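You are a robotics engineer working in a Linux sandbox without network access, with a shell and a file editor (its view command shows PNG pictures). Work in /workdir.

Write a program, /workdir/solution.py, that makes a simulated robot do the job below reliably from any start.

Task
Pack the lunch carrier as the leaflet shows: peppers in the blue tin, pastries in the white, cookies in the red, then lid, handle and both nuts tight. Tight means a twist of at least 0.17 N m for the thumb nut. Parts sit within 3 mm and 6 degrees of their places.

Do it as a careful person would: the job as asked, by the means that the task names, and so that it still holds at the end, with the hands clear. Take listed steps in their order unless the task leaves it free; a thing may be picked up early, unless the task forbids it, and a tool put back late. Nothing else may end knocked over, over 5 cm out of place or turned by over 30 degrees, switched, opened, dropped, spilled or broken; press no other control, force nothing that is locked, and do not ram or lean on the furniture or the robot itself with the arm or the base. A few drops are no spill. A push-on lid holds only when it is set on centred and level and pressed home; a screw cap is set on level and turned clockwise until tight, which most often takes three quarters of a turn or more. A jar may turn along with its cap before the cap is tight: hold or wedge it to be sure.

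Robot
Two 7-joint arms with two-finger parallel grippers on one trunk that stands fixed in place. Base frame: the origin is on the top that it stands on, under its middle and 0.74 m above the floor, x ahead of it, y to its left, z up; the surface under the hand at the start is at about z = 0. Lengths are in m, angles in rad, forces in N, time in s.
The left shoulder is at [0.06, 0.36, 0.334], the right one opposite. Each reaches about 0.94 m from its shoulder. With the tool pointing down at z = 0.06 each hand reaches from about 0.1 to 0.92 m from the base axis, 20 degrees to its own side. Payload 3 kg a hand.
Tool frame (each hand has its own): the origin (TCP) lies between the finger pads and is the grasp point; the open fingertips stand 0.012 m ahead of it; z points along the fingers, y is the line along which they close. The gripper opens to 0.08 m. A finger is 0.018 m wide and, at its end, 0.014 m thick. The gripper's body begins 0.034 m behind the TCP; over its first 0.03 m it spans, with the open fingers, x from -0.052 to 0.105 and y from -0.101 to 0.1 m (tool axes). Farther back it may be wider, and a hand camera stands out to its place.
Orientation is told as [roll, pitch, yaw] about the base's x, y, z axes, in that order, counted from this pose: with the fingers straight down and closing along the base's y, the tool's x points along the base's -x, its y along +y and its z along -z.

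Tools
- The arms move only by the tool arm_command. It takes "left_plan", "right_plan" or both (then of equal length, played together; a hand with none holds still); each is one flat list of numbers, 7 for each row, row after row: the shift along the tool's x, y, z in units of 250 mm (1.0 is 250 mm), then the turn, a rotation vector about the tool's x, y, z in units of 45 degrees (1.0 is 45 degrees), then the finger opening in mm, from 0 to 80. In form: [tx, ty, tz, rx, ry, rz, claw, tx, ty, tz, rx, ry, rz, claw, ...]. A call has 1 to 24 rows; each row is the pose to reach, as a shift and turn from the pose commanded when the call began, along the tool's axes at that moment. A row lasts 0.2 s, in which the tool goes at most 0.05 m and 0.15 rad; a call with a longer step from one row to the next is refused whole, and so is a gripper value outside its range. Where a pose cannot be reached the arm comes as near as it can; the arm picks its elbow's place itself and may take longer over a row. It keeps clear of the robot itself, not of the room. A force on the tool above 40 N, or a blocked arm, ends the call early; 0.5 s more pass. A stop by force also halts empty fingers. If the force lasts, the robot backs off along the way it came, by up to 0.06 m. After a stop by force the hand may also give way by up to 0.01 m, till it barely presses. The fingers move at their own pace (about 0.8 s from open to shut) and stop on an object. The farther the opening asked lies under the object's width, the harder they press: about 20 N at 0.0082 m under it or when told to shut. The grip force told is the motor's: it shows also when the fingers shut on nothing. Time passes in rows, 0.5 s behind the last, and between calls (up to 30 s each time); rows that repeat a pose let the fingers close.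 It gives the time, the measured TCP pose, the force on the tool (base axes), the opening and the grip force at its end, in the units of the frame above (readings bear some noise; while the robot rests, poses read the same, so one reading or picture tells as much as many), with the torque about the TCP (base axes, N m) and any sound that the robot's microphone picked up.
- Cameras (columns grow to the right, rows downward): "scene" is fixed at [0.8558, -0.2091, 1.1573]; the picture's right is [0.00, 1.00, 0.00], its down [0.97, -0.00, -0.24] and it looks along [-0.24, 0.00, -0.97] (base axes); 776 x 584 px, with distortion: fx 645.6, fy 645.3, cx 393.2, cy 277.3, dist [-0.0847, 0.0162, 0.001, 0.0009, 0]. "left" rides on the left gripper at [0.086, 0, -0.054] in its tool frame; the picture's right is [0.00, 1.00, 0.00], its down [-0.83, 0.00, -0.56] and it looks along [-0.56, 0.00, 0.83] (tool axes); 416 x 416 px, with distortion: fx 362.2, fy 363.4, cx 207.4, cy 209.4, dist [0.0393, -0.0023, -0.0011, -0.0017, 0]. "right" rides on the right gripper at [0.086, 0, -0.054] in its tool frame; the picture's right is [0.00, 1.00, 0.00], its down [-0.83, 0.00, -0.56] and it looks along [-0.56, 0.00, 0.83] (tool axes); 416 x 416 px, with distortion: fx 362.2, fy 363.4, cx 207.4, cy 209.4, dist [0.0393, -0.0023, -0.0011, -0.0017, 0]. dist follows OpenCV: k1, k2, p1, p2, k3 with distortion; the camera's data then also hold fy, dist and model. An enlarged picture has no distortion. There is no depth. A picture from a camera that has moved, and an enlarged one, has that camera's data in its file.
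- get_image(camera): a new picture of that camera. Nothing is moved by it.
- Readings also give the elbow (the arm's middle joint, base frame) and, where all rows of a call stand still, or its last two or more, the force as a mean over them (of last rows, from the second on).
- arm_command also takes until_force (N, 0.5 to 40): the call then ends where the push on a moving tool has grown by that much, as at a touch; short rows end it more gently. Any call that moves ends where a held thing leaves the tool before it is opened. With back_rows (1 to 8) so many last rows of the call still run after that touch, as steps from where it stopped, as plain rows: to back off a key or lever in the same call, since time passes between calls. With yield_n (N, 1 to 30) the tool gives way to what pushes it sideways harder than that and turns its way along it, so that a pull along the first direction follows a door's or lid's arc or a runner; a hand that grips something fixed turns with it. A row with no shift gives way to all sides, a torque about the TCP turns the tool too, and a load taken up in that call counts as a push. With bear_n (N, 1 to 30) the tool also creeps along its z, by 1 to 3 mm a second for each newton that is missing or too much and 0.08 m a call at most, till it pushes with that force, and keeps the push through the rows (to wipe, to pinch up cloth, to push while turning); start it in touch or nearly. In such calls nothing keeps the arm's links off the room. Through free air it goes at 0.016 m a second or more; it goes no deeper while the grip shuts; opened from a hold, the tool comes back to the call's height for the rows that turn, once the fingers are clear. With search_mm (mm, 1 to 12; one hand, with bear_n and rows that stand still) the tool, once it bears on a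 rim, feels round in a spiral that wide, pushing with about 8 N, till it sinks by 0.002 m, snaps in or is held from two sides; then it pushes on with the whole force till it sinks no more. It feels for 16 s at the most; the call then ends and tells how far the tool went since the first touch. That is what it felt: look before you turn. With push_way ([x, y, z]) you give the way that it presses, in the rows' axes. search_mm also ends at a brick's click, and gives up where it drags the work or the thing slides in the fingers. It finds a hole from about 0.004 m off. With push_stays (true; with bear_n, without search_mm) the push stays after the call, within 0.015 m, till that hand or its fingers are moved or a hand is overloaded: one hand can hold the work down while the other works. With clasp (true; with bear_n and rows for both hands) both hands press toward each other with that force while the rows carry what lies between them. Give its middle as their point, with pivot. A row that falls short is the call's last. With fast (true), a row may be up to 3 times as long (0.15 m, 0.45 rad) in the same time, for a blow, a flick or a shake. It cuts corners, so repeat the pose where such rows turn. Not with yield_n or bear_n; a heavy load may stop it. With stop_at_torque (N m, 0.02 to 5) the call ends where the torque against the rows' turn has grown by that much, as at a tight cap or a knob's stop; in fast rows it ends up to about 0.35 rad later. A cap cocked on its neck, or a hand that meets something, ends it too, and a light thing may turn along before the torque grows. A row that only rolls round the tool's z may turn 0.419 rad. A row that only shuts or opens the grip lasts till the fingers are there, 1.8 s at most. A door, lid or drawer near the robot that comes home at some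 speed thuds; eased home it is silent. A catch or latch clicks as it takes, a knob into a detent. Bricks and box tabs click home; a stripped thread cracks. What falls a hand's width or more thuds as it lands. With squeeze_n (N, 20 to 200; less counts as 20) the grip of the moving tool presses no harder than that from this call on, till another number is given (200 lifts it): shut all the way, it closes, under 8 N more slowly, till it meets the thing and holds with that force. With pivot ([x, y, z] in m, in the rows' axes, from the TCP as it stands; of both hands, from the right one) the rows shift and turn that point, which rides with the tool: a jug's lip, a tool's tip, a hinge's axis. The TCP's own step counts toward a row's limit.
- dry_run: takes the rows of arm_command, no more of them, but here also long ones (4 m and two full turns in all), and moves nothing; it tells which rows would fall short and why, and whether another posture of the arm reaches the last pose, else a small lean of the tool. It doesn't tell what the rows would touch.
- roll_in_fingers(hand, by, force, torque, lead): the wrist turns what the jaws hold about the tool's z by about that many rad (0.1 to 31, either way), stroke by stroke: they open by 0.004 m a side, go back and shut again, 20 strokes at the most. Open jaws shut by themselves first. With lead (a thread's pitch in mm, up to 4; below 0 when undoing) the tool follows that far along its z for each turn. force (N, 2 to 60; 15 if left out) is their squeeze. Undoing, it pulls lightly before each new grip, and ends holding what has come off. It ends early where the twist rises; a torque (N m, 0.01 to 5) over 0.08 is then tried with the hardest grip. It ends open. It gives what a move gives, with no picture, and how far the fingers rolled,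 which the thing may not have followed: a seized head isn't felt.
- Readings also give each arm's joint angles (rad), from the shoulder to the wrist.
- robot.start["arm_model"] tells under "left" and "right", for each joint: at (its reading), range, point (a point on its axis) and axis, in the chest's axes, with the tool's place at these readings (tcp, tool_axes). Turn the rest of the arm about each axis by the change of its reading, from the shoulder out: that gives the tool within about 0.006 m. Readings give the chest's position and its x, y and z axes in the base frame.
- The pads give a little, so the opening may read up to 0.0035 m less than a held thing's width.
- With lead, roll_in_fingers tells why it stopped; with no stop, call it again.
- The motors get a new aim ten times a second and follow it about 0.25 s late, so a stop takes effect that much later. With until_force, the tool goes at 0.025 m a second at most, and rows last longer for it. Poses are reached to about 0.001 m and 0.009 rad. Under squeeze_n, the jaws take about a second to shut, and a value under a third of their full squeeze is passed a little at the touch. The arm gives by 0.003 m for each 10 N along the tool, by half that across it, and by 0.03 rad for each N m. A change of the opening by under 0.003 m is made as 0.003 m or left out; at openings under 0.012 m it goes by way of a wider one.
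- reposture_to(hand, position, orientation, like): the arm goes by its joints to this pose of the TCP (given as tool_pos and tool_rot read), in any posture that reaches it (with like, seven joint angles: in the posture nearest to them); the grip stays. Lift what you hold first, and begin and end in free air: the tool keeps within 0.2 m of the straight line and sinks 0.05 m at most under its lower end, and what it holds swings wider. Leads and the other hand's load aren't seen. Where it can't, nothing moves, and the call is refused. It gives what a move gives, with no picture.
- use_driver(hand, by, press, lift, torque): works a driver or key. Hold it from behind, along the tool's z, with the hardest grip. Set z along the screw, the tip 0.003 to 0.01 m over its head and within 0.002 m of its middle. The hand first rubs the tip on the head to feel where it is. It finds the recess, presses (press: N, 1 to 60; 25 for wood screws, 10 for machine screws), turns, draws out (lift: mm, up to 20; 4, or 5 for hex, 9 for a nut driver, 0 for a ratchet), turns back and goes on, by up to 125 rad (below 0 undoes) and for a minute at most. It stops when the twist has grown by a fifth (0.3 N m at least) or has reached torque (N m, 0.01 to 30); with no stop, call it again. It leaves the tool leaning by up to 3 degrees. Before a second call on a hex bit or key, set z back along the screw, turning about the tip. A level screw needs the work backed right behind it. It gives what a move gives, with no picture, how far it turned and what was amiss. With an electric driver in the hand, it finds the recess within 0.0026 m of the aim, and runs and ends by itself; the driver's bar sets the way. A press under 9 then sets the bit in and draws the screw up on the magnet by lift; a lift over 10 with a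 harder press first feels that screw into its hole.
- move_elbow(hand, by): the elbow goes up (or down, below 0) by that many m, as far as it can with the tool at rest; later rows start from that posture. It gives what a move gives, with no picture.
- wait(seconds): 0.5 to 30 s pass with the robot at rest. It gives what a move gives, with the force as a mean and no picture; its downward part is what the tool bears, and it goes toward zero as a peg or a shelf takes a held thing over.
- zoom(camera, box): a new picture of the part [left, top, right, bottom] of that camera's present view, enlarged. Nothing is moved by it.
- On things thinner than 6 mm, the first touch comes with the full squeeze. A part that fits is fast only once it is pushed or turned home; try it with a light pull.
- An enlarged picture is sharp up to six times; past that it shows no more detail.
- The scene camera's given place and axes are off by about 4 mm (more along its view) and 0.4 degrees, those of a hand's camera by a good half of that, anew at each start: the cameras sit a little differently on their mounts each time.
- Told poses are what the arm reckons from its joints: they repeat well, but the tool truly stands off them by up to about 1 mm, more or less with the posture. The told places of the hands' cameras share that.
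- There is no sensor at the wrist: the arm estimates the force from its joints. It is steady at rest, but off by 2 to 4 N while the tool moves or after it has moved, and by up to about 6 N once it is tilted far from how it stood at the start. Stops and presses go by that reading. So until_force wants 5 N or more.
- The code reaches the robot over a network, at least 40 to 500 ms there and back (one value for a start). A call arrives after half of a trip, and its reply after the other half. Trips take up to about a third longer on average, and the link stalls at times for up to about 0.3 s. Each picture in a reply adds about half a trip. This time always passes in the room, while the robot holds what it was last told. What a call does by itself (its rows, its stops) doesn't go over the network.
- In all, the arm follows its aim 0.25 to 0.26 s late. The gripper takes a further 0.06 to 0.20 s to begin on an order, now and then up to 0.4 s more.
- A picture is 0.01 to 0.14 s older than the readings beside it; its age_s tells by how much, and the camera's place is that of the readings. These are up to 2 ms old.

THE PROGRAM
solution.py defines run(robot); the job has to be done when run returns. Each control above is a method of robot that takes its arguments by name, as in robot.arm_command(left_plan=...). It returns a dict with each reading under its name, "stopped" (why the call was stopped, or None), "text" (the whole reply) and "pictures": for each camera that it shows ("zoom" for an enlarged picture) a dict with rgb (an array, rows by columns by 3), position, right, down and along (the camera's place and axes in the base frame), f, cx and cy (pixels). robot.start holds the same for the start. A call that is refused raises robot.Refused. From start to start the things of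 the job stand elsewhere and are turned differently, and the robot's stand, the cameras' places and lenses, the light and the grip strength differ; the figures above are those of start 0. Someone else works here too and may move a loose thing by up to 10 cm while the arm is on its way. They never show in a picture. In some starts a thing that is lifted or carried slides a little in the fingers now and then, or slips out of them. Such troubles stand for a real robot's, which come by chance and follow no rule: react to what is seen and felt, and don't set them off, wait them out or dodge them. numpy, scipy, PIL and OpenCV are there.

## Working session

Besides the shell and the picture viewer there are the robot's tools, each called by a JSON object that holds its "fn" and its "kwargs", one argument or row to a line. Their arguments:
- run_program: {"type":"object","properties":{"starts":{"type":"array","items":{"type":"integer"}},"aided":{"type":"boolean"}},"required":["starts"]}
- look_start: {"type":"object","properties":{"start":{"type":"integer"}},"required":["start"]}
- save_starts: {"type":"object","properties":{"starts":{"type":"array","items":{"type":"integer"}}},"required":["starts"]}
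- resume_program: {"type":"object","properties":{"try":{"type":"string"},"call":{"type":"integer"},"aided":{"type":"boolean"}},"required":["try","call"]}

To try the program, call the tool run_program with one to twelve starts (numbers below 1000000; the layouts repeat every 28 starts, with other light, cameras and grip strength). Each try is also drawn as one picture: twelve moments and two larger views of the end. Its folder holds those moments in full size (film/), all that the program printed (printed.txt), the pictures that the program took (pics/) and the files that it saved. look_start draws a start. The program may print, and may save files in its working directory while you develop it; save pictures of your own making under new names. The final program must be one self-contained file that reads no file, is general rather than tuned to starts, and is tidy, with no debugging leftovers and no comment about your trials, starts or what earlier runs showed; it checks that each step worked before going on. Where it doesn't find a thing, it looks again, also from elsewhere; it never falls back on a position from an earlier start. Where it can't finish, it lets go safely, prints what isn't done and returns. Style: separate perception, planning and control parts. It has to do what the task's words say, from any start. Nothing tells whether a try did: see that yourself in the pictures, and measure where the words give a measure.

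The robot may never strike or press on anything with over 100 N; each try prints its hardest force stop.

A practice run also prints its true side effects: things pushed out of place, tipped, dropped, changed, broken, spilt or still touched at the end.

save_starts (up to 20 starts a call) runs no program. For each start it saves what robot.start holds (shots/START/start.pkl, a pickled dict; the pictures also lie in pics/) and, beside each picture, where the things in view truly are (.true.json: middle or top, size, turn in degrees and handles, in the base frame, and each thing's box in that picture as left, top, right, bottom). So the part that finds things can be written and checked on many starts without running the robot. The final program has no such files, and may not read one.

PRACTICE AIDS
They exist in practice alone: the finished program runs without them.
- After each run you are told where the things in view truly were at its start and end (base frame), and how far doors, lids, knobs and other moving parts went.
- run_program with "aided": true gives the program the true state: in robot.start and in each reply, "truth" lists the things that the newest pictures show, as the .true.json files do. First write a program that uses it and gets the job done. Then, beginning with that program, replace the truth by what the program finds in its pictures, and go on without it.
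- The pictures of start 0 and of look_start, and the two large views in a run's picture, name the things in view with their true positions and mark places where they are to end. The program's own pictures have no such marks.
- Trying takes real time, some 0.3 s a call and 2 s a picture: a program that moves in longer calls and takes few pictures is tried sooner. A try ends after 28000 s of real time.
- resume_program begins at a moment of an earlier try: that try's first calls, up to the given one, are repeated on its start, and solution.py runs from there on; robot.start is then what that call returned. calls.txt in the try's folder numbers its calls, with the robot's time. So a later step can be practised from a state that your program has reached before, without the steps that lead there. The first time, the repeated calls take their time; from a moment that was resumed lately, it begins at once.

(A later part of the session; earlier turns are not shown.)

```bash
cd /workdir; wc -l src/*.py; cat src/a_geometry.py
```

```text
   435 src/a_geometry.py
   216 src/b_fit.py
   374 src/c_find.py
   407 src/d_plan.py
   454 src/e_control.py
   225 src/f_job.py
  2111 total
"""Pack the lunch carrier in the order that its leaflet shows.

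The file has five parts: geometry (poses and the shapes of the parts and of the hand), perception
(pictures to poses), planning (poses to grips), control (grips to arm commands) and the job itself.
Lengths are in metres and angles in radians; the tables of shapes are written in millimetres.
"""
import itertools
from dataclasses import dataclass, replace
from functools import cached_property, lru_cache, partial

import cv2
import numpy as np
from scipy.linalg import block_diag
from scipy.spatial import ConvexHull
from scipy.spatial.transform import Rotation

# ======================================================================================================
# Geometry
# ======================================================================================================

MM = 0.001
DEG = np.pi / 180
X, Y, Z = np.eye(3)
DOWN = np.diag([-1.0, 1.0, -1.0])  # the tool's axes with the fingers straight down


def turn(axis, angle=1.0):
    return Rotation.from_rotvec(np.asarray(axis, float) * angle).as_matrix()


def turn_vector(rotation):
    return Rotation.from_matrix(rotation).as_rotvec()


def unit(vector):
    return vector / np.maximum(np.linalg.norm(vector, axis=-1, keepdims=True), 1e-12)


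def wrap(angle, period=2 * np.pi):
    return (angle + period / 2) % period - period / 2


def bearing(vector):
    return float(np.arctan2(vector[1], vector[0]))


def angle_between(a, b):
    return float(np.arccos(np.clip(unit(a) @ unit(b), -1, 1)))


def angle_about(axis, a, b):
    """The angle from direction a to direction b, both across the axis."""
    return float(np.arctan2(axis @ np.cross(a, b), a @ b))


def shortest_turn(a, b):
    """The rotation that takes direction a to direction b."""
    axis = np.cross(a, b)
    return turn(unit(axis) if np.linalg.norm(axis) > 1e-9 else X, angle_between(a, b))


class Pose:
    """A rigid placement: position p and rotation R."""

    def __init__(self, p=(0.0, 0.0, 0.0), R=None):
        self.p = np.array(p, float)
        self.R = np.eye(3) if R is None else np.array(R, float)

    def __matmul__(self, other):
        return Pose(self.p + self.R @ other.p, self.R @ other.R)

    def __call__(self, points):
        return np.asarray(points) @ self.R.T + self.p

    def inverse(self):
        return Pose(-self.R.T @ self.p, self.R.T)

    def shifted(self, shift):
        return Pose(self.p + shift, self.R)

    def raised(self, height):
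        return self.shifted(Z * height)

    def turned(self, rotation):
        return Pose(self.p, rotation @ self.R)

    def spun(self, angle):
        """Turned about its own z."""
        return Pose(self.p, self.R @ turn(Z, angle))

    def toward(self, other, share):
        swing = turn_vector(self.R.T @ other.R)
        return Pose(self.p + share * (other.p - self.p), self.R @ turn(swing, share))

    def gap(self, other):
        """Distance and angle to another pose."""
        return np.linalg.norm(other.p - self.p), np.linalg.norm(turn_vector(self.R.T @ other.R))

    def levelled(self, z):
        """Standing flat at a height."""
        return Pose((*self.p[:2], z), turn(Z, self.yaw))

    @property
    def yaw(self):
        return float(np.arctan2(self.R[1, 0] - self.R[0, 1], self.R[0, 0] + self.R[1, 1]))

    @property
    def tilt(self):
        return angle_between(self.R[:, 2], Z)


def circle(radius, z, x=0.0, count=48):
    a = np.linspace(0, 2 * np.pi, count, endpoint=False)
    return np.c_[x + radius * np.cos(a), radius * np.sin(a), np.full(count, float(z))] * MM


class Solid:
    """A convex piece. With a floor it is a cup, open at its top: what lies inside is seen through the opening."""

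    def __init__(self, points, coarse=None, floor=None, drawn=True, paint=None):
        self.points, self.coarse = points, points if coarse is None else coarse
        self.planes = np.unique(ConvexHull(self.coarse).equations.round(5), axis=0)
        self.middle = (self.points.min(0) + self.points.max(0)) / 2
        self.radius = np.linalg.norm(self.points - self.middle, axis=1).max()
        self.floor, self.drawn, self.paint = floor, drawn, paint

    def moved(self, pose):
        floor = None if self.floor is None else self.floor + pose.p[2] / MM
        return Solid(pose(self.points), pose(self.coarse), floor, self.drawn, self.paint)

    def distance(self, points):
        """A lower bound of each point's distance from the piece; negative inside."""
        return (points @ self.planes[:, :3].T + self.planes[:, 3]).max(1)

    @cached_property
    def skin(self):
        """Points all over the surface; of a cup, round the inside of its rim too and not over its opening."""
        spacing = 4 * MM if self.radius < 0.15 else 12 * MM
        spans = [np.linspace(a, b, int((b - a) / spacing) + 2) for a, b in zip(self.points.min(0), self.points.max(0))]
        grid = np.stack(np.meshgrid(*spans), -1).reshape(-1, 3)
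        heights = grid @ self.planes[:, :3].T + self.planes[:, 3]
        depth = heights.max(1, keepdims=True)
        points = (grid - depth * self.planes[heights.argmax(1), :3])[np.abs(depth[:, 0]) < spacing / 2]
        points = np.vstack([points, self.points[::1 + len(self.points) // 100]])
        if self.floor is not None:
            rim = circle(TIN_INSIDE, self.points[:, 2].max() / MM, count=120)
            points = np.vstack([points[np.hypot(points[:, 0], points[:, 1]) > TIN_INSIDE * MM], rim])
        return points

    def hides(self, points, eye, margin):
        """Which points are hidden from the eye by the piece, grown by the margin."""
        rays = unit(eye - points)
        near = np.linalg.norm(np.cross(self.middle - points, rays), axis=1) < self.radius + abs(margin)
        hidden = np.zeros(len(points), bool)
        if near.any():
            height = points[near] @ self.planes[:, :3].T + self.planes[:, 3] - margin
            rate = rays[near] @ self.planes[:, :3].T
            reach = -height / np.where(np.abs(rate) < 1e-9, 1e-9, rate)
            enter = np.where(rate < -1e-9, reach, 0.0).max(1)
            exits = np.where(rate >= -1e-9, reach, np.inf)
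            leave = np.minimum(exits.min(1), np.linalg.norm(eye - points[near], axis=1))
            through = enter < leave
            if self.floor is not None:
                by_the_top = self.planes[exits.argmin(1), 2] > 0.99
                rim = points[near] + rays[near] * leave[:, None]
                in_opening = np.hypot(rim[:, 0], rim[:, 1]) < TIN_INSIDE * MM
                through &= ~(by_the_top & in_opening & (np.hypot(points[near, 0], points[near, 1]) < TIN_OUTSIDE * MM))
            hidden[near] = through
        return hidden


def lathe(profile, x=0.0, **options):
    """A convex solid of revolution from (radius, z) pairs."""
    facets = 32 if max(r for r, _ in profile) > 40 else 16
    return Solid(np.vstack([circle(r, z, x, 64) for r, z in profile]),
                 np.vstack([circle(r, z, x, facets) for r, z in profile]), **options)


def corners(xs, ys, zs):
    return np.array(list(itertools.product(xs, ys, zs)), float) * MM


def ring(radius, z, x=0.0):
    """A round edge as points and their tangents."""
    points = circle(radius, z, x, int(np.clip(radius * 2.5, 16, 72)))
    return points, unit(np.roll(points, -1, 0) - np.roll(points, 1, 0))


def line(start, end, count):
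    start, end = np.array(start) * MM, np.array(end) * MM
    shares = (np.arange(count)[:, None] + 0.5) / count
    return start + shares * (end - start), np.tile(unit(end - start), (count, 1))


@dataclass
class Shape:
    """What a part looks like: convex pieces, whose outlines show, and sharp edges."""
    solids: list
    edges: list
    centre: np.ndarray
    radius: float
    round: bool = True
    foot: float = 0.0  # the radius, in millimetres, of a base that is not drawn

    @cached_property
    def skin(self):
        return np.vstack([solid.skin for solid in self.solids])


ROD_X, ROD_TOP = 70.0, 165.0
TIN_OUTSIDE, TIN_INSIDE, TIN_FOOT, TIN_FLOOR, DIVIDER_TOP = 57.0, 54.6, 6.0, 6.0, 15.0
TIN_HEIGHT = {'blue tin': 56.0, 'white tin': 44.0, 'red tin': 36.0}
LUG_TOP, LUG_BOTTOM = 10.0, 16.0  # below the tin's rim
MAT_TOP = 8.0
SIDES = (-1, 1)


def tin_shape(height, crossed, paint):
    solids = [lathe([(TIN_OUTSIDE, TIN_FOOT), (TIN_OUTSIDE, height - 0.2)], floor=TIN_FLOOR, paint=paint),
              Solid(corners((-1.4, 1.4), (-53, 53), (TIN_FLOOR, DIVIDER_TOP)), drawn=False)]
    if crossed:
        solids.append(Solid(corners((-53, 53), (-1.4, 1.4), (TIN_FLOOR, DIVIDER_TOP)), drawn=False))
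    edges = [ring(TIN_OUTSIDE, height - 0.2)]
    for side in SIDES:
        solids.append(lathe([(9, height - LUG_BOTTOM), (9, height - LUG_TOP)], side * ROD_X))
        edges += [ring(radius, height - LUG_TOP, side * ROD_X) for radius in (3.8, 8.8)]
    return Shape(solids, edges, np.array([0, 0, height - 10]) * MM, 80 * MM, round=False, foot=53)


def frame_shape():
    solids = [lathe([(57, 0), (57, 9.3)], floor=4.3, paint='pale')]
    for side in SIDES:
        solids.append(Solid(corners((side * 56, side * 79.5), (-8.75, 8.75), (0, 4))))
        solids.append(lathe([(3, 8), (3, ROD_TOP - 1.5), (2, ROD_TOP)], side * ROD_X))
    return Shape(solids, [ring(57, 9.3)], np.array([0, 0, 75]) * MM, 115 * MM, round=False)


def lid_shape():
    solids = [lathe([(57, 6.3), (57, 8.3), (40, 12.4), (12, 14.3)], paint='red'),
              lathe([(13, 17.3), (13, 25.8), (12.6, 26.3)], paint='steel')]
    return Shape(solids, [ring(12.8, 26.2)], np.array([0, 0, 12]) * MM, 58 * MM, foot=53)


def handle_shape():
    grip = np.vstack([circle(r, x, count=16) for r, x in ((6, -25.7), (7.75, -13), (7.75, 13), (6, 25.7))])
    solids = [Solid(corners((-63.5, 63.5), (-10, 10), (0, 3.8)), paint='steel'),
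              Solid(grip @ turn(Y, np.pi / 2).T + Z * 36.2 * MM, paint='wood')]
    edges = []
    for side in SIDES:
        solids.append(lathe([(9, 0), (9, 3.8)], side * ROD_X))
        solids.append(lathe([(2, 4), (2, 32)], side * 34))
        edges.append(ring(3.7, 3.8, side * ROD_X))
    return Shape(solids, edges, np.array([0, 0, 14]) * MM, 80 * MM, round=False)


def round_shape(profiles, paints, edges=()):
    solids = [lathe(profile, paint=paint) for profile, paint in zip(profiles, paints)]
    top = max(z for profile in profiles for _, z in profile)
    radius = max(np.hypot(r, z - top / 2) for profile in profiles for r, z in profile)
    return Shape(solids, [ring(r, z) for r, z in edges], Z * top / 2 * MM, radius * MM)


def mat_shape(depth, width):
    solid = Solid(corners((-depth / 2, depth / 2), (-width / 2, width / 2), (0, MAT_TOP)), paint='pale')
    return Shape([solid], [], solid.middle, solid.radius, round=False)


def leaflet_shape():
    """A sheet that leans back on its stand, with the origin at the middle of its foot."""
    stand = Solid(np.vstack([corners((0, -200), (-211, 211), (0,)), corners((-150,), (-211, 211), (260,))]),
                  drawn=False, paint='paper')
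    edges = [line((0, -211, 0), (0, 211, 0), 50)] + [line((0, 211 * side, 0), (-86, 211 * side, 150), 25) for side in SIDES]
    return Shape([stand], edges, np.array([-25, 0, 20]) * MM, stand.radius, round=False)


SHAPES = {
    'frame': frame_shape(),
    'lid': lid_shape(),
    'handle': handle_shape(),
    'blue tin': tin_shape(TIN_HEIGHT['blue tin'], True, 'blue'),
    'white tin': tin_shape(TIN_HEIGHT['white tin'], False, 'pale'),
    'red tin': tin_shape(TIN_HEIGHT['red tin'], True, 'red'),
    'pepper': round_shape([[(11, 0), (18.2, 6), (19.6, 27), (15.75, 37)], [(13.6, 37), (12, 40), (4, 41.4)]],
                          ['green', 'red']),
    'pastry': round_shape([[(20.7, 0), (22.8, 2), (24.4, 6), (24.5, 17.5), (23.3, 19.8), (18, 21.2)]], ['baked']),
    'cookie': round_shape([[(14, 0), (17.8, 2.2), (19.85, 4.3), (19.85, 10.7), (16, 16), (6, 19.3)], [(4.5, 19), (4, 21), (1, 22)]],
                          ['baked', None]),
    'nut': round_shape([[(12.3, 0), (12.3, 12)]], ['brass'], [(12.2, 12), (3.2, 12)]),
    'food mat': mat_shape(300, 330),
    'tin mat': mat_shape(300, 370),
    'leaflet': leaflet_shape(),
}
MATS = ('food mat', 'tin mat')
FIXTURES = (*MATS, 'leaflet')
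FOODS = ('pepper', 'pastry', 'cookie')
FALLEN_TILT = {'pepper': 86 * DEG, 'nut': 90 * DEG, 'handle': 94 * DEG}  # how the parts that can fall over come to lie
PARTS = {'blue tin': 1, 'pepper': 4, 'white tin': 1, 'pastry': 2, 'red tin': 1, 'cookie': 4, 'lid': 1, 'handle': 1, 'nut': 2}


@dataclass(eq=False)
class Body:
    """A part at a pose."""
    kind: str
    pose: Pose
    quality: float = 0.0
    shape: Shape = None

    def __post_init__(self):
        self.shape = self.shape or SHAPES[self.kind]

    @property
    def centre(self):
        return self.pose(self.shape.centre)

    @property
    def skin(self):
        return self.pose(self.shape.skin)

    @property
    def fallen(self):
        return self.pose.tilt > 50 * DEG

    def distance(self, points):
        local = self.pose.inverse()(np.atleast_2d(points))
        return np.min([solid.distance(local) for solid in self.shape.solids], axis=0)

    def at(self, pose):
        return Body(self.kind, pose, self.quality, self.shape)


def united(first, *others):
    """Bodies that stand on one another, as one body with the pose of the first."""
    pieces = [(body.shape, first.pose.inverse() @ body.pose) for body in (first, *others)]
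    solids = [solid.moved(pose) for shape, pose in pieces for solid in shape.solids]
    edges = [(pose(points), tangents @ pose.R.T) for shape, pose in pieces for points, tangents in shape.edges]
    return Body(first.kind, first.pose, shape=replace(first.shape, solids=solids, edges=edges))


# The hand in its tool frame: z along the fingers, y along their travel.
FINGER_TIP = 12 * MM
CAMERA_AT = np.array([86, 0, -54]) * MM
CAMERA_TILT = np.arctan2(0.563, 0.8264)
CAMERA = Pose(CAMERA_AT, turn(Y, -CAMERA_TILT) @ turn(Z, np.pi / 2))  # columns: right, down, along
FINGER = [Solid(corners((-9, 9), (0, 14.5), (12, -6))),
          Solid(np.vstack([corners((-9.5, 9.5), (4, 15.5), (-5,)), corners((-10.5, 10.5), (8, 22), (-16,)),
                           corners((-10.5, 10.5), (10, 27.5), (-26, -34))]))]
CAMERA_HOUSING = Solid(CAMERA(corners((-14, 14), (-14, 14), (-27, -1))))
HAND = [
    Solid(np.vstack([corners((-19, 19), (-102, 102), (-34,)), corners((-21, 21), (-102, 102), (-106,)),
                     corners((-32, 32), (-18, 18), (-92, -106))])),
    Solid(corners((-53, -28), (-17, 17), (-41, -78))),
    Solid(np.vstack([corners((28,), (-6, 6), (-85, -98)), corners((90,), (-6, 6), (-60, -73))])),
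    lathe([(45, -106), (45, -165), (52, -190), (52, -290)]),
    Solid(corners((-26, 26), (-102, 102), (-106, -148))),
    CAMERA_HOUSING,
]


def hand_pieces(tool, opening):
    """The hand's convex pieces, each with its pose."""
    places = [tool @ Pose(side * opening / 2 * Y, np.diag([side, side, 1.0])) for side in SIDES]
    return list(itertools.product(FINGER, places)) + [(piece, tool) for piece in HAND]


@lru_cache(maxsize=32)
def hand_skin(opening):
    """Points all over the hand, in its tool frame."""
    return np.vstack([pose(piece.skin) for piece, pose in hand_pieces(Pose(), opening)])


UPPER_ARM, FOREARM, ELBOW_OFFSET = 316 * MM, 384 * MM, 82.5 * MM  # the elbow stands off the axes of both links
WRIST_BACK, WRIST_OFFSET = 207 * MM, 88 * MM  # the forearm's end: behind the TCP, and off the tool's axis
JOINT_RANGES = np.array([  # the parts that are used: the elbow and the wrist are never stretched out straight
    (-2.83, 1.35), (-1.69, 1.69), (-2.83, 2.83), (0.85, 3.0), (-1.9, 1.9), (0.08, 3.09), (-3.6, 2.03)])
JOINT_EASE = np.array([0.3, 0.3, 0.3, 0.2, 0.3, 0.3, 0.3])  # how far from its ends a joint is at ease
EASY_REACH = 0.69  # from the shoulder to the forearm's end
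WRIST_MIDDLE = JOINT_RANGES[6].mean()
LINK_BALL = np.vstack([circle(55 * np.sin(a), -55 * np.cos(a), count=24) for a in np.linspace(0.1, np.pi / 2, 6)])


def corner(side, other, opposite):
    """A triangle's angle between two of its sides."""
    return np.arccos(np.clip((side ** 2 + other ** 2 - opposite ** 2) / (2 * side * other), -1, 1))


class Posture:
    """An arm with its tool at a pose and its elbow up. The left arm (sign 1) is the mirror image of the right one."""

    def __init__(self, shoulder, sign, tool):
        axis, back = tool.R[:, 2], tool(-Z * WRIST_BACK)
        upper, lower = np.hypot([UPPER_ARM, FOREARM], ELBOW_OFFSET)
        offset, forearm = np.zeros(3), unit(back - shoulder)
        for share in (1, 1, 0.7, 0.7, 0.7, 0.7):
            offset = unit(offset + share * (unit(forearm - forearm @ axis * axis) - offset))
            span = back - WRIST_OFFSET * offset - shoulder
            length, ahead = np.linalg.norm(span), unit(span * (1, 1, 0))
            slope = np.arcsin(span[2] / length)
            rise = slope + corner(length, upper, lower) + np.arctan(ELBOW_OFFSET / UPPER_ARM)
            fall = slope - corner(length, lower, upper) - np.arctan(ELBOW_OFFSET / FOREARM)
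            forearm = np.cos(fall) * ahead + np.sin(fall) * Z
        self.tool, self.shoulder, self.wrist, self.forearm = tool, shoulder, shoulder + span, forearm
        self.upper_arm = np.cos(rise) * ahead + np.sin(rise) * Z
        self.elbow = shoulder + UPPER_ARM * self.upper_arm + ELBOW_OFFSET * (np.sin(rise) * ahead - np.cos(rise) * Z)
        self.elbow_axis, self.wrist_axis = np.array([-ahead[1], ahead[0], 0]), np.cross(offset, axis)
        self.lag = WRIST_OFFSET * (offset - unit(ahead - ahead @ axis * axis)) * (forearm @ axis > np.cos(0.4))
        twist = sign * angle_about(forearm, self.wrist_axis, self.elbow_axis)
        roll = sign * angle_about(axis, -tool.R[:, 0], offset)
        self.joints = np.array([-sign * bearing(ahead), np.pi / 2 - rise, 0, rise - fall, twist,
                                np.arctan2(forearm @ offset, forearm @ axis), WRIST_MIDDLE + wrap(roll - WRIST_MIDDLE)])

    @property
    def skin(self):
        """Points on the underside of the links.

        The more the hand leans, the lower they may hang. A nearly straight wrist may also stay on the shoulder's side.
        """
        middles = [self.shoulder + np.outer(np.linspace(0.3, 1, 5) * UPPER_ARM, self.upper_arm),
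                   self.elbow + np.outer((-55 * MM, 0, 55 * MM), self.elbow_axis),
                   self.wrist - np.outer(np.linspace(0.1, 1, 7) * FOREARM, self.forearm),
                   self.wrist + np.outer((-32 * MM, 32 * MM), self.wrist_axis),
                   self.wrist + self.lag + np.outer((-32 * MM, 32 * MM), self.elbow_axis)]
        return (np.vstack(middles)[:, None] + LINK_BALL).reshape(-1, 3) - Z * 30 * MM * np.hypot(*self.tool.R[:2, 2])

    @property
    def eased(self):
        """The tool's pose, drawn toward the shoulder if the arm has to stretch for it."""
        span = self.wrist - self.shoulder
        return self.tool.shifted(-unit(span * (1, 1, 0)) * max(0.0, np.linalg.norm(span) - EASY_REACH))

    @property
    def strain(self):
        """A charge, comparable to seconds, for joints near their ends and for reaching in front of the other shoulder."""
        slack = np.minimum(self.joints - JOINT_RANGES[:, 0], JOINT_RANGES[:, 1] - self.joints)
        across = max(0.0, -np.sign(self.shoulder[1]) * self.tool.p[1] - 0.27)
        return np.inf if slack.min() < 0 else 30 * np.maximum(0, JOINT_EASE - slack).sum() + 250 * across
```

```bash
cd /workdir; cat src/c_find.py
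```

```text
# ======================================================================================================
# Perception: finding the parts on the table
# ======================================================================================================

PAINTS = {  # ranges of hue, in degrees, and of saturation
    'blue': (195, 265, 0.2, 1), 'red': (-20, 17, 0.4, 1), 'green': (50, 110, 0.35, 1), 'baked': (17, 52, 0.48, 1),
    'brass': (26, 65, 0.33, 1), 'wood': (5, 40, 0.3, 1), 'paper': (-30, 70, 0, 0.33),
    'pale': (-90, 270, 0, 0.33), 'steel': (-90, 270, 0, 0.38),
}
PAINT_SHARE = {'green': 0.45, 'brass': 0.4}  # a pepper's filling and a nut's glare hide much of their colour
CELL = 2 * MM
REACH_LOW, REACH_HIGH = np.array([0.1, -0.85]), np.array([0.85, 0.65])  # the part of the table that is searched
OVERHEAD = View({'rgb': np.zeros((700, 700, 3), np.uint8), 'position': 5 * Z, 'right': Y, 'down': X, 'along': -Z,
                 'f': 5000, 'cx': 350, 'cy': 350})


def has_paint(colours, paint):
    low, high, dull, vivid = PAINTS[paint]
    hue, saturation, _ = cv2.split(cv2.cvtColor(colours.astype(np.float32) / 255, cv2.COLOR_RGB2HSV))
    return ((hue - low) % 360 <= high - low) & (dull <= saturation) & (saturation <= vivid)


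def paint_match(body, views, scenery=()):
    """From 0 to 1, whether the body's main piece shows in its colour, and some of each smaller one does too."""
    blinds = blinds_of([body], -0.35 * MM) + blinds_of([other for other in scenery if other is not body])
    match = 1.0
    for number, solid in enumerate(body.shape.solids):
        if not solid.paint:
            continue
        points, hits = body.pose(solid.skin[::len(solid.skin) // 90 + 1]), []
        for view in views:
            if number:
                seen = points[view.sees(points)]
            else:
                inset = points + 0.07 * (body.pose(solid.middle) - points)
                seen = inset[view.sees(inset + unit(view.camera.p - inset) * (0.1 * solid.radius + MM), blinds)]
            if len(seen):
                hits += list(has_paint(sample(view.rgb, view.project(seen)[None]), solid.paint)[0])
        share = np.mean(hits) if hits else 0.5
        match *= 0.65 + 0.35 * min(1, share / 0.08) if number else min(1, share / PAINT_SHARE.get(solid.paint, 0.7))
    return match


def edge_support(body, views, reach=3 * MM):
    """The share of the body's contour that has an edge near it."""
    strengths = [np.zeros(1)]
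    for view in views:
        points, normals = contours(view, body)
        if len(points):
            span = max(2.0, reach * view.scale(body.centre))
            offsets, peaks = edge_peaks(view, view.project(points), normals, span)
            strengths.append((peaks * np.exp(-0.5 * (offsets / span) ** 2)).max(1))
    return np.concatenate(strengths).mean()


def lug_support(tin, views, scenery=()):
    """The share of the contour of a tin's lugs that lies on an edge. Only they tell how the tin is turned."""
    strengths = [np.zeros(10)]
    for view in views:
        points, normals = contours(view, tin, blinds_of(scenery))
        on_lug = tin.shape.solids[0].distance(tin.pose.inverse()(points)) > 2 * MM
        if on_lug.any():
            span = max(1.2, 0.6 * MM * view.scale(tin.centre))
            offsets, peaks = edge_peaks(view, view.project(points[on_lug]), normals[on_lug], 2.5 * span)
            strengths.append((peaks * np.exp(-0.5 * (offsets / span) ** 2)).max(1))
    return np.concatenate(strengths).mean()


def shows(body, views, scenery=()):
    """Whether a fitted body is really there: by its edges, its colours and, if it is a tin, its lugs."""
    turned_right = body.kind not in TIN_HEIGHT or lug_support(body, views, scenery) > 0.25
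    return turned_right and body.quality * paint_match(body, views, scenery) > PRESENT


class Chart:
    """What some views show in level planes, on one grid."""

    def __init__(self, views):
        self.views = views
        seen = np.vstack([view.on_plane(view.size * [(0, 0), (0, 1), (1, 0), (1, 1)], 0)[:, :2] for view in views])
        low, high = np.maximum(seen.min(0), REACH_LOW), np.minimum(seen.max(0), REACH_HIGH)
        self.grid = np.stack(np.mgrid[low[0]:high[0]:CELL, low[1]:high[1]:CELL], -1)
        self.layers = {}

    def layer(self, z):
        """Each cell's edge, as its strength and twice the angle of its normal, and its colour in each view."""
        z = round(z / (4 * MM)) * 4 * MM
        if z not in self.layers:
            points = np.c_[self.grid.reshape(-1, 2), np.full(self.grid[..., 0].size, z)]
            edges, count, colours = 0j, 0.0, []
            for view in self.views:
                pixels = view.project(points).reshape(self.grid.shape)
                tones, free = sample(view.tones, pixels), sample(view.free_area, pixels) > 0
                slope = (cv2.Sobel(tones, -1, 0, 1) + 1j * cv2.Sobel(tones, -1, 1, 0)) / 4 / (tones[..., :1] + 50)
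                square = (slope ** 2).sum(2)
                edges, count = edges + free * square / (np.abs(square) + 0.11 ** 2), count + free
                colours.append((sample(view.rgb, pixels), free))
            self.layers[z] = (edges / np.maximum(count, 1.3)).astype(np.complex64), colours
        return self.layers[z]

    def response(self, body):
        """How well the outline of a body that stands at the origin matches, for each shift of it."""
        points, normals = contours(OVERHEAD, body)
        height = np.median(points[:, 2])
        level = np.abs(points[:, 2] - height) < 18 * MM
        phases = (normals[level, 1] + 1j * normals[level, 0]) ** 2
        weights = 1 / np.maximum((np.abs(phases[:, None] - phases) < 0.8).mean(1), 0.15)  # rare directions tell most
        cells = np.round(points[level, :2] / CELL).astype(int)
        half = np.abs(cells).max()
        kernel = np.zeros((2 * half + 1,) * 2, np.complex64)
        np.add.at(kernel, tuple((cells + half).T), phases * weights / weights.sum())
        edges = self.layer(height)[0]
        return sum(cv2.filter2D(part(edges), -1, part(kernel), borderType=cv2.BORDER_CONSTANT) for part in (np.real, np.imag))

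    def painted(self, body):
        """The cells round which the body's main colour shows."""
        solid = body.shape.solids[0]
        colours = self.layer(np.median(contours(OVERHEAD, body)[0][:, 2]))[1]
        shown = np.any([has_paint(colour, solid.paint) & free for colour, free in colours], axis=0)
        return cv2.blur(shown.astype(np.float32), (int(1.5 * min(solid.radius, 0.06) / CELL),) * 2) > 0.12

    def spots(self, sketches, count, known=()):
        """The best places at which one of the sketches matches, each with the sketches' order of merit there."""
        responses = np.array([self.response(sketch) for sketch in sketches])
        best = responses.max(0)
        peaks = np.argwhere((best == cv2.dilate(best, np.ones((15, 15)))) & (best > 0.1) & self.painted(sketches[0]))
        spots = [(np.r_[self.grid[peak], 0], np.argsort(-responses[(slice(None), *peak)]))
                 for peak in sorted(map(tuple, peaks), key=lambda peak: -best[peak])]
        middle = sketches[0].centre
        free = (spot for spot in spots if all(body.distance(middle + spot[0])[0] > 0 for body in known))
        return list(itertools.islice(free, count))


def rest_height(body, mats):
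    """How far the body must rise to rest on the table and the mats."""
    points = np.vstack([body.skin, body.pose(circle(body.shape.foot, 0))])
    ground = np.zeros(len(points))
    for mat in mats:
        ground[mat.distance(np.c_[points[:, :2], np.full(len(points), MAT_TOP / 2 * MM)]) < 0] = MAT_TOP * MM
    return (ground - points[:, 2]).max()


def mat_edge(body, mats):
    """The direction of a mat's edge that the body may have tipped over; None if there is no such edge."""
    for mat in mats:
        local = mat.pose.inverse()(body.centre)
        beyond = np.abs(local[:2]) - mat.shape.solids[0].points.max(0)[:2]
        if 0 < beyond.max() < body.shape.radius:
            return np.cross(Z, mat.pose.R[:, beyond.argmax()] * np.sign(local[beyond.argmax()]))
    return None


def at_rest(body, mats):
    """The body as it would lie at its place: upright things stand flat, or tip over a mat's edge."""
    def dropped(rotation):
        trial = body.at(Pose(body.centre - rotation @ body.shape.centre, rotation))
        return trial.at(trial.pose.raised(rest_height(trial, mats)))

    if body.fallen:
        level = unit(np.cross(Z, body.pose.R[:, 2]))
        return dropped(turn(level, FALLEN_TILT.get(body.kind, np.pi / 2) - body.pose.tilt) @ body.pose.R)
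    upright, edge = shortest_turn(body.pose.R[:, 2], Z) @ body.pose.R, mat_edge(body, mats)
    leans = [np.eye(3)] if edge is None else [turn(edge, angle) for angle in np.arange(0, 40, 1.5) * DEG]
    return min((dropped(lean @ upright) for lean in leans), key=lambda trial: trial.centre[2])


def refit(body, views, mats, scenery=(), reach=6 * MM):
    """The body, fitted to the views as a thing that lies on the table or, with `mats` None, as high and as tilted
    as it is. Its quality covers edges and colours."""
    for span in (reach, 2.5 * MM):
        body = body.at(body.pose) if mats is None else at_rest(body, mats)
        flat = body.pose.tilt < 0.5 * DEG and mat_edge(body, mats or ()) is None
        sway = 0.02 if flat else min(8, 3 * MM / body.shape.radius / DEG)
        fit([body], views, [belief((20, 20, 0.05 + sway / 6), (sway, sway, 20))], span, scenery)
    body.quality *= paint_match(body, views, scenery)
    return body


def attitudes(kind):
    """The ways in which a part may lie on the table."""
    def spun(first, last, step, tipped=np.eye(3)):
        return [turn(Z, yaw * DEG) @ tipped for yaw in np.arange(first, last, step)]

    if kind in FIXTURES:
        return spun(-14, 15, 2)
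    if kind == 'pepper':
        return spun(0, 1, 1) + spun(0, 360, 30, turn(Y, FALLEN_TILT[kind]))
    if kind == 'nut':
        return spun(0, 1, 1) + spun(0, 180, 20, turn(Y, FALLEN_TILT[kind]))
    if kind == 'handle':
        return spun(0, 180, 5) + spun(0, 360, 5, turn(X, FALLEN_TILT[kind]))
    return spun(0, 180, 7.5) if kind == 'frame' else spun(0, 1, 1)


def seeing(views, body):
    return [view for view in views if view.sees(body.skin[::25]).mean() > (0.1 if body.kind in FIXTURES else 0.5)]


def likeness(body, views):
    return edge_support(body, views) * paint_match(body, views)


def doubted(body, views):
    """A nut seldom lies on its side, and all its rings then match any one straight edge. Its outline has to bear it out."""
    if body.kind == 'nut' and body.fallen:
        bare = Body(body.kind, body.pose, shape=replace(body.shape, edges=[]))
        body.quality *= 0.75 * min(1, edge_support(bare, views, MM) / 0.7) ** 2
    return body


def settle(guess, views, mats):
    """Fit a guess; then, with its middle known, try the other ways in which it may lie there."""
    body = refit(guess, views, mats)
    if body.kind in TIN_HEIGHT:
        rivals = [body.at(body.pose.spun(angle)) for angle in np.arange(0, 180, 2) * DEG]
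        return refit(max(rivals, key=lambda rival: lug_support(rival, views)), views, mats, reach=2.5 * MM)
    rivals = [body.at(Pose(body.centre - rotation @ body.shape.centre, rotation)) for rotation in attitudes(body.kind)]
    rivals = sorted(rivals, key=lambda rival: -likeness(rival, views))[:3] if len(rivals) > 1 else []
    fitted = [body] + [refit(rival, views, mats) for rival in rivals]
    return max((doubted(body, views) for body in fitted), key=lambda body: body.quality)


def candidates(chart, kind, count, mats, known):
    """Fitted guesses of where things of a kind lie."""
    sketches = [Body(kind, Pose(-rotation @ SHAPES[kind].centre, rotation)) for rotation in attitudes(kind)]
    raised = MAT_TOP / 2 * MM if mats else 0
    sketches = [sketch.at(sketch.pose.raised(rest_height(sketch, []) + raised)) for sketch in sketches]
    oblong = kind in (*FIXTURES, 'handle')  # these match at many places along any straight edge
    shortlist = []
    for shift, order in chart.spots(sketches, 40 if oblong else 3 * count + 3, known):
        guesses = [sketches[k].at(sketches[k].pose.shifted(shift)) for k in order[:2 if oblong else None]]
        views = seeing(chart.views, guesses[0])
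        if views and paint_match(guesses[0], views) > 0.25:
            for guess in guesses:
                guess.quality = likeness(guess, views)
            shortlist.append((sorted(guesses, key=lambda guess: -guess.quality), views))
    shortlist.sort(key=lambda entry: -entry[0][0].quality)
    return [max((refit(guess, views, mats) for guess in guesses), key=lambda body: body.quality) if oblong
            else settle(guesses[0], views, mats) for guesses, views in shortlist[:count + 3]]


def overlap(a, b):
    return min(a.distance(b.centre)[0], b.distance(a.centre)[0]) < 0 or np.linalg.norm(a.centre - b.centre) < 20 * MM


def find(views, wanted, mats=(), known=(), phantoms=()):
    """Bodies for the wanted kinds, each given with its count. Where guesses compete, the better one wins."""
    chart, found = Chart(views), []
    guesses = [(body, count) for kind, count in wanted.items() if count
               for body in candidates(chart, kind, count, mats, known)]
    for body, count in sorted(guesses, key=lambda guess: -guess[0].quality):
        rivals = (*known, *found, *(other for other in phantoms if other.kind == body.kind))
        free = not any(overlap(body, other) for other in rivals)
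        if free and body.quality > PRESENT and sum(other.kind == body.kind for other in found) < count:
            found.append(body)
    return found


def find_leaflet(views, mats):
    """The leaflet, or None. Its foot is a straight edge that no mat accounts for; slid along that, its ends are found."""
    def merit(guess):
        clear = all(mat.distance(guess.skin).min() > 8 * MM for mat in mats)
        return clear and likeness(guess, views)

    sketches = [Body('leaflet', Pose(R=rotation)) for rotation in attitudes('leaflet')]
    guesses = [Body('leaflet', sketches[order[0]].pose.shifted(shift)) for shift, order in Chart(views).spots(sketches, 80)]
    if not any(map(merit, guesses)):
        return None
    foot = refit(max(guesses, key=merit), views, ())
    slid = [foot.at(foot.pose @ Pose(Y * shift)) for shift in np.arange(-0.3, 0.3, 4 * MM)]
    found = refit(max(slid, key=merit), views, ())
    return found if found.quality > PRESENT else None


def find_again(views, part, whole):
    """The pose of a part of the carrier, wherever the whole of it has been moved to; None if it is not seen."""
    sketches = [Pose(Z * part.pose.p[2], rotation) for rotation in attitudes(part.kind)]
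    guesses = []
    for shift, _ in Chart(views).spots([part.at(sketches[0])], 5):
        placed = [whole.at(sketch.shifted(shift)) for sketch in sketches]
        showing = seeing(views, part.at(placed[0].pose))
        if showing and paint_match(part.at(placed[0].pose), showing) > 0.25:
            guess = max(placed, key=lambda body: edge_support(body, showing))
            for reach in (6 * MM, 2.5 * MM):
                fit([guess], showing, [RESTING], reach)
            guesses.append((guess.quality * paint_match(part.at(guess.pose), showing), guess.pose))
    quality, pose = max(guesses, key=lambda entry: entry[0], default=(0, None))
    return pose if quality > PRESENT else None


def find_lodged(views, kind, place, carrier):
    """A part that has come to rest on the carrier, in or near a place, at any slant; None if there is none."""
    shape, chance = SHAPES[kind], np.random.default_rng(0)
    guesses = [Body(kind, place)]
    for spread in np.repeat((0.1, 0.3, 1.0), (60, 200, 600 if shape.radius < 0.04 else 0)):
        rotation = turn(chance.normal(size=3) * spread * (1.0 if shape.radius < 0.04 else 0.5)) @ place.R
        shift = chance.normal(size=3) * spread * (0.025, 0.025, 0.015)
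        guesses.append(Body(kind, Pose(place(shape.centre) + (*shift[:2], abs(shift[2])) - rotation @ shape.centre, rotation)))
    packed = [body for body in carrier if body.kind == kind]
    scored = [(edge_support(guess, views) * paint_match(guess, views, carrier), guess) for guess in guesses
              if not any(overlap(guess, body) for body in packed)]
    shortlist = guesses[:1] + [guess for _, guess in sorted(scored, key=lambda entry: -entry[0])[:8]]
    for guess in shortlist:
        for reach in (6 * MM, 2.5 * MM):
            fit([guess], views, [LOOSE], reach, carrier)
        guess.quality *= paint_match(guess, views, carrier)
    found = [guess for guess in shortlist if guess.quality > CERTAIN and guess.centre[2] > place(shape.centre)[2] - 5 * MM
             and not any(overlap(guess, body) for body in packed)]
    return max(found, key=lambda guess: guess.quality, default=None)


class Table:
    """What is known of the things on the table. The carrier is its frame, followed by what has been packed."""

    def __init__(self):
        self.fixtures, self.loose, self.carrier = [], [], []
        self.phantoms = []  # parts that were thought to be seen, but weren't there at a closer look

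    @property
    def mats(self):
        return [body for body in self.fixtures if body.kind in MATS]

    @property
    def frame(self):
        return self.carrier[0]

    @property
    def top(self):
        """The topmost tin of the carrier, or its bare frame."""
        return [body for body in self.carrier if body is self.frame or body.kind in TIN_HEIGHT][-1]

    def bodies(self, but=None):
        return [body for body in self.fixtures + self.loose + self.carrier if body is not but]

    def whole(self, part, but=None):
        """The carrier without its food, as one body with the pose of one of its parts."""
        return united(part, *(body for body in self.carrier if body.kind not in FOODS and body not in (part, but)))

    def lodges(self, body):
        """Whether a loose part rests on the carrier and not on the table."""
        return np.linalg.norm((body.centre - self.frame.centre)[:2]) < TIN_OUTSIDE * MM or body.centre[2] > 70 * MM

    def follow(self, part, pose):
        """Slide and turn the carrier on the table, so that one of its parts comes to the pose."""
        rotation = turn(Z, wrap(pose.yaw - part.pose.yaw, np.pi))
        change = Pose((pose.p - rotation @ part.pose.p) * (1, 1, 0), rotation)
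        for body in self.carrier:
            body.pose = change @ body.pose

    def locate_fixtures(self, views):
        """Find the mats and the leaflet, unless they are known. Returns whether all of them are."""
        if len(self.fixtures) < len(FIXTURES):
            self.fixtures = find(views, dict.fromkeys(MATS, 1))
            self.fixtures += filter(None, [find_leaflet(views, self.mats)])
        return len(self.fixtures) == len(FIXTURES)

    def locate_carrier(self, views):
        """Find the carrier. Returns whether it was found."""
        top = self.top if self.carrier else Body('frame', Pose())
        pose = find_again(views, top, self.whole(top))
        if pose and self.carrier:
            self.follow(top, pose)
        elif pose:
            self.carrier = [top.at(pose.levelled(0))]
        return bool(pose)

    def locate_parts(self, views):
        """Find the parts that lie on the table. Returns whether all parts are accounted for."""
        lodged = [body for body in self.loose if self.lodges(body)]
        wanted = {kind: count - sum(body.kind == kind for body in self.carrier + lodged) for kind, count in PARTS.items()}
        known = self.carrier + lodged + [body for body in self.fixtures if body.kind == 'leaflet']
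        self.loose = lodged + find(views, wanted, self.mats, known, self.phantoms)
        return len(self.loose) - len(lodged) == sum(wanted.values())
```

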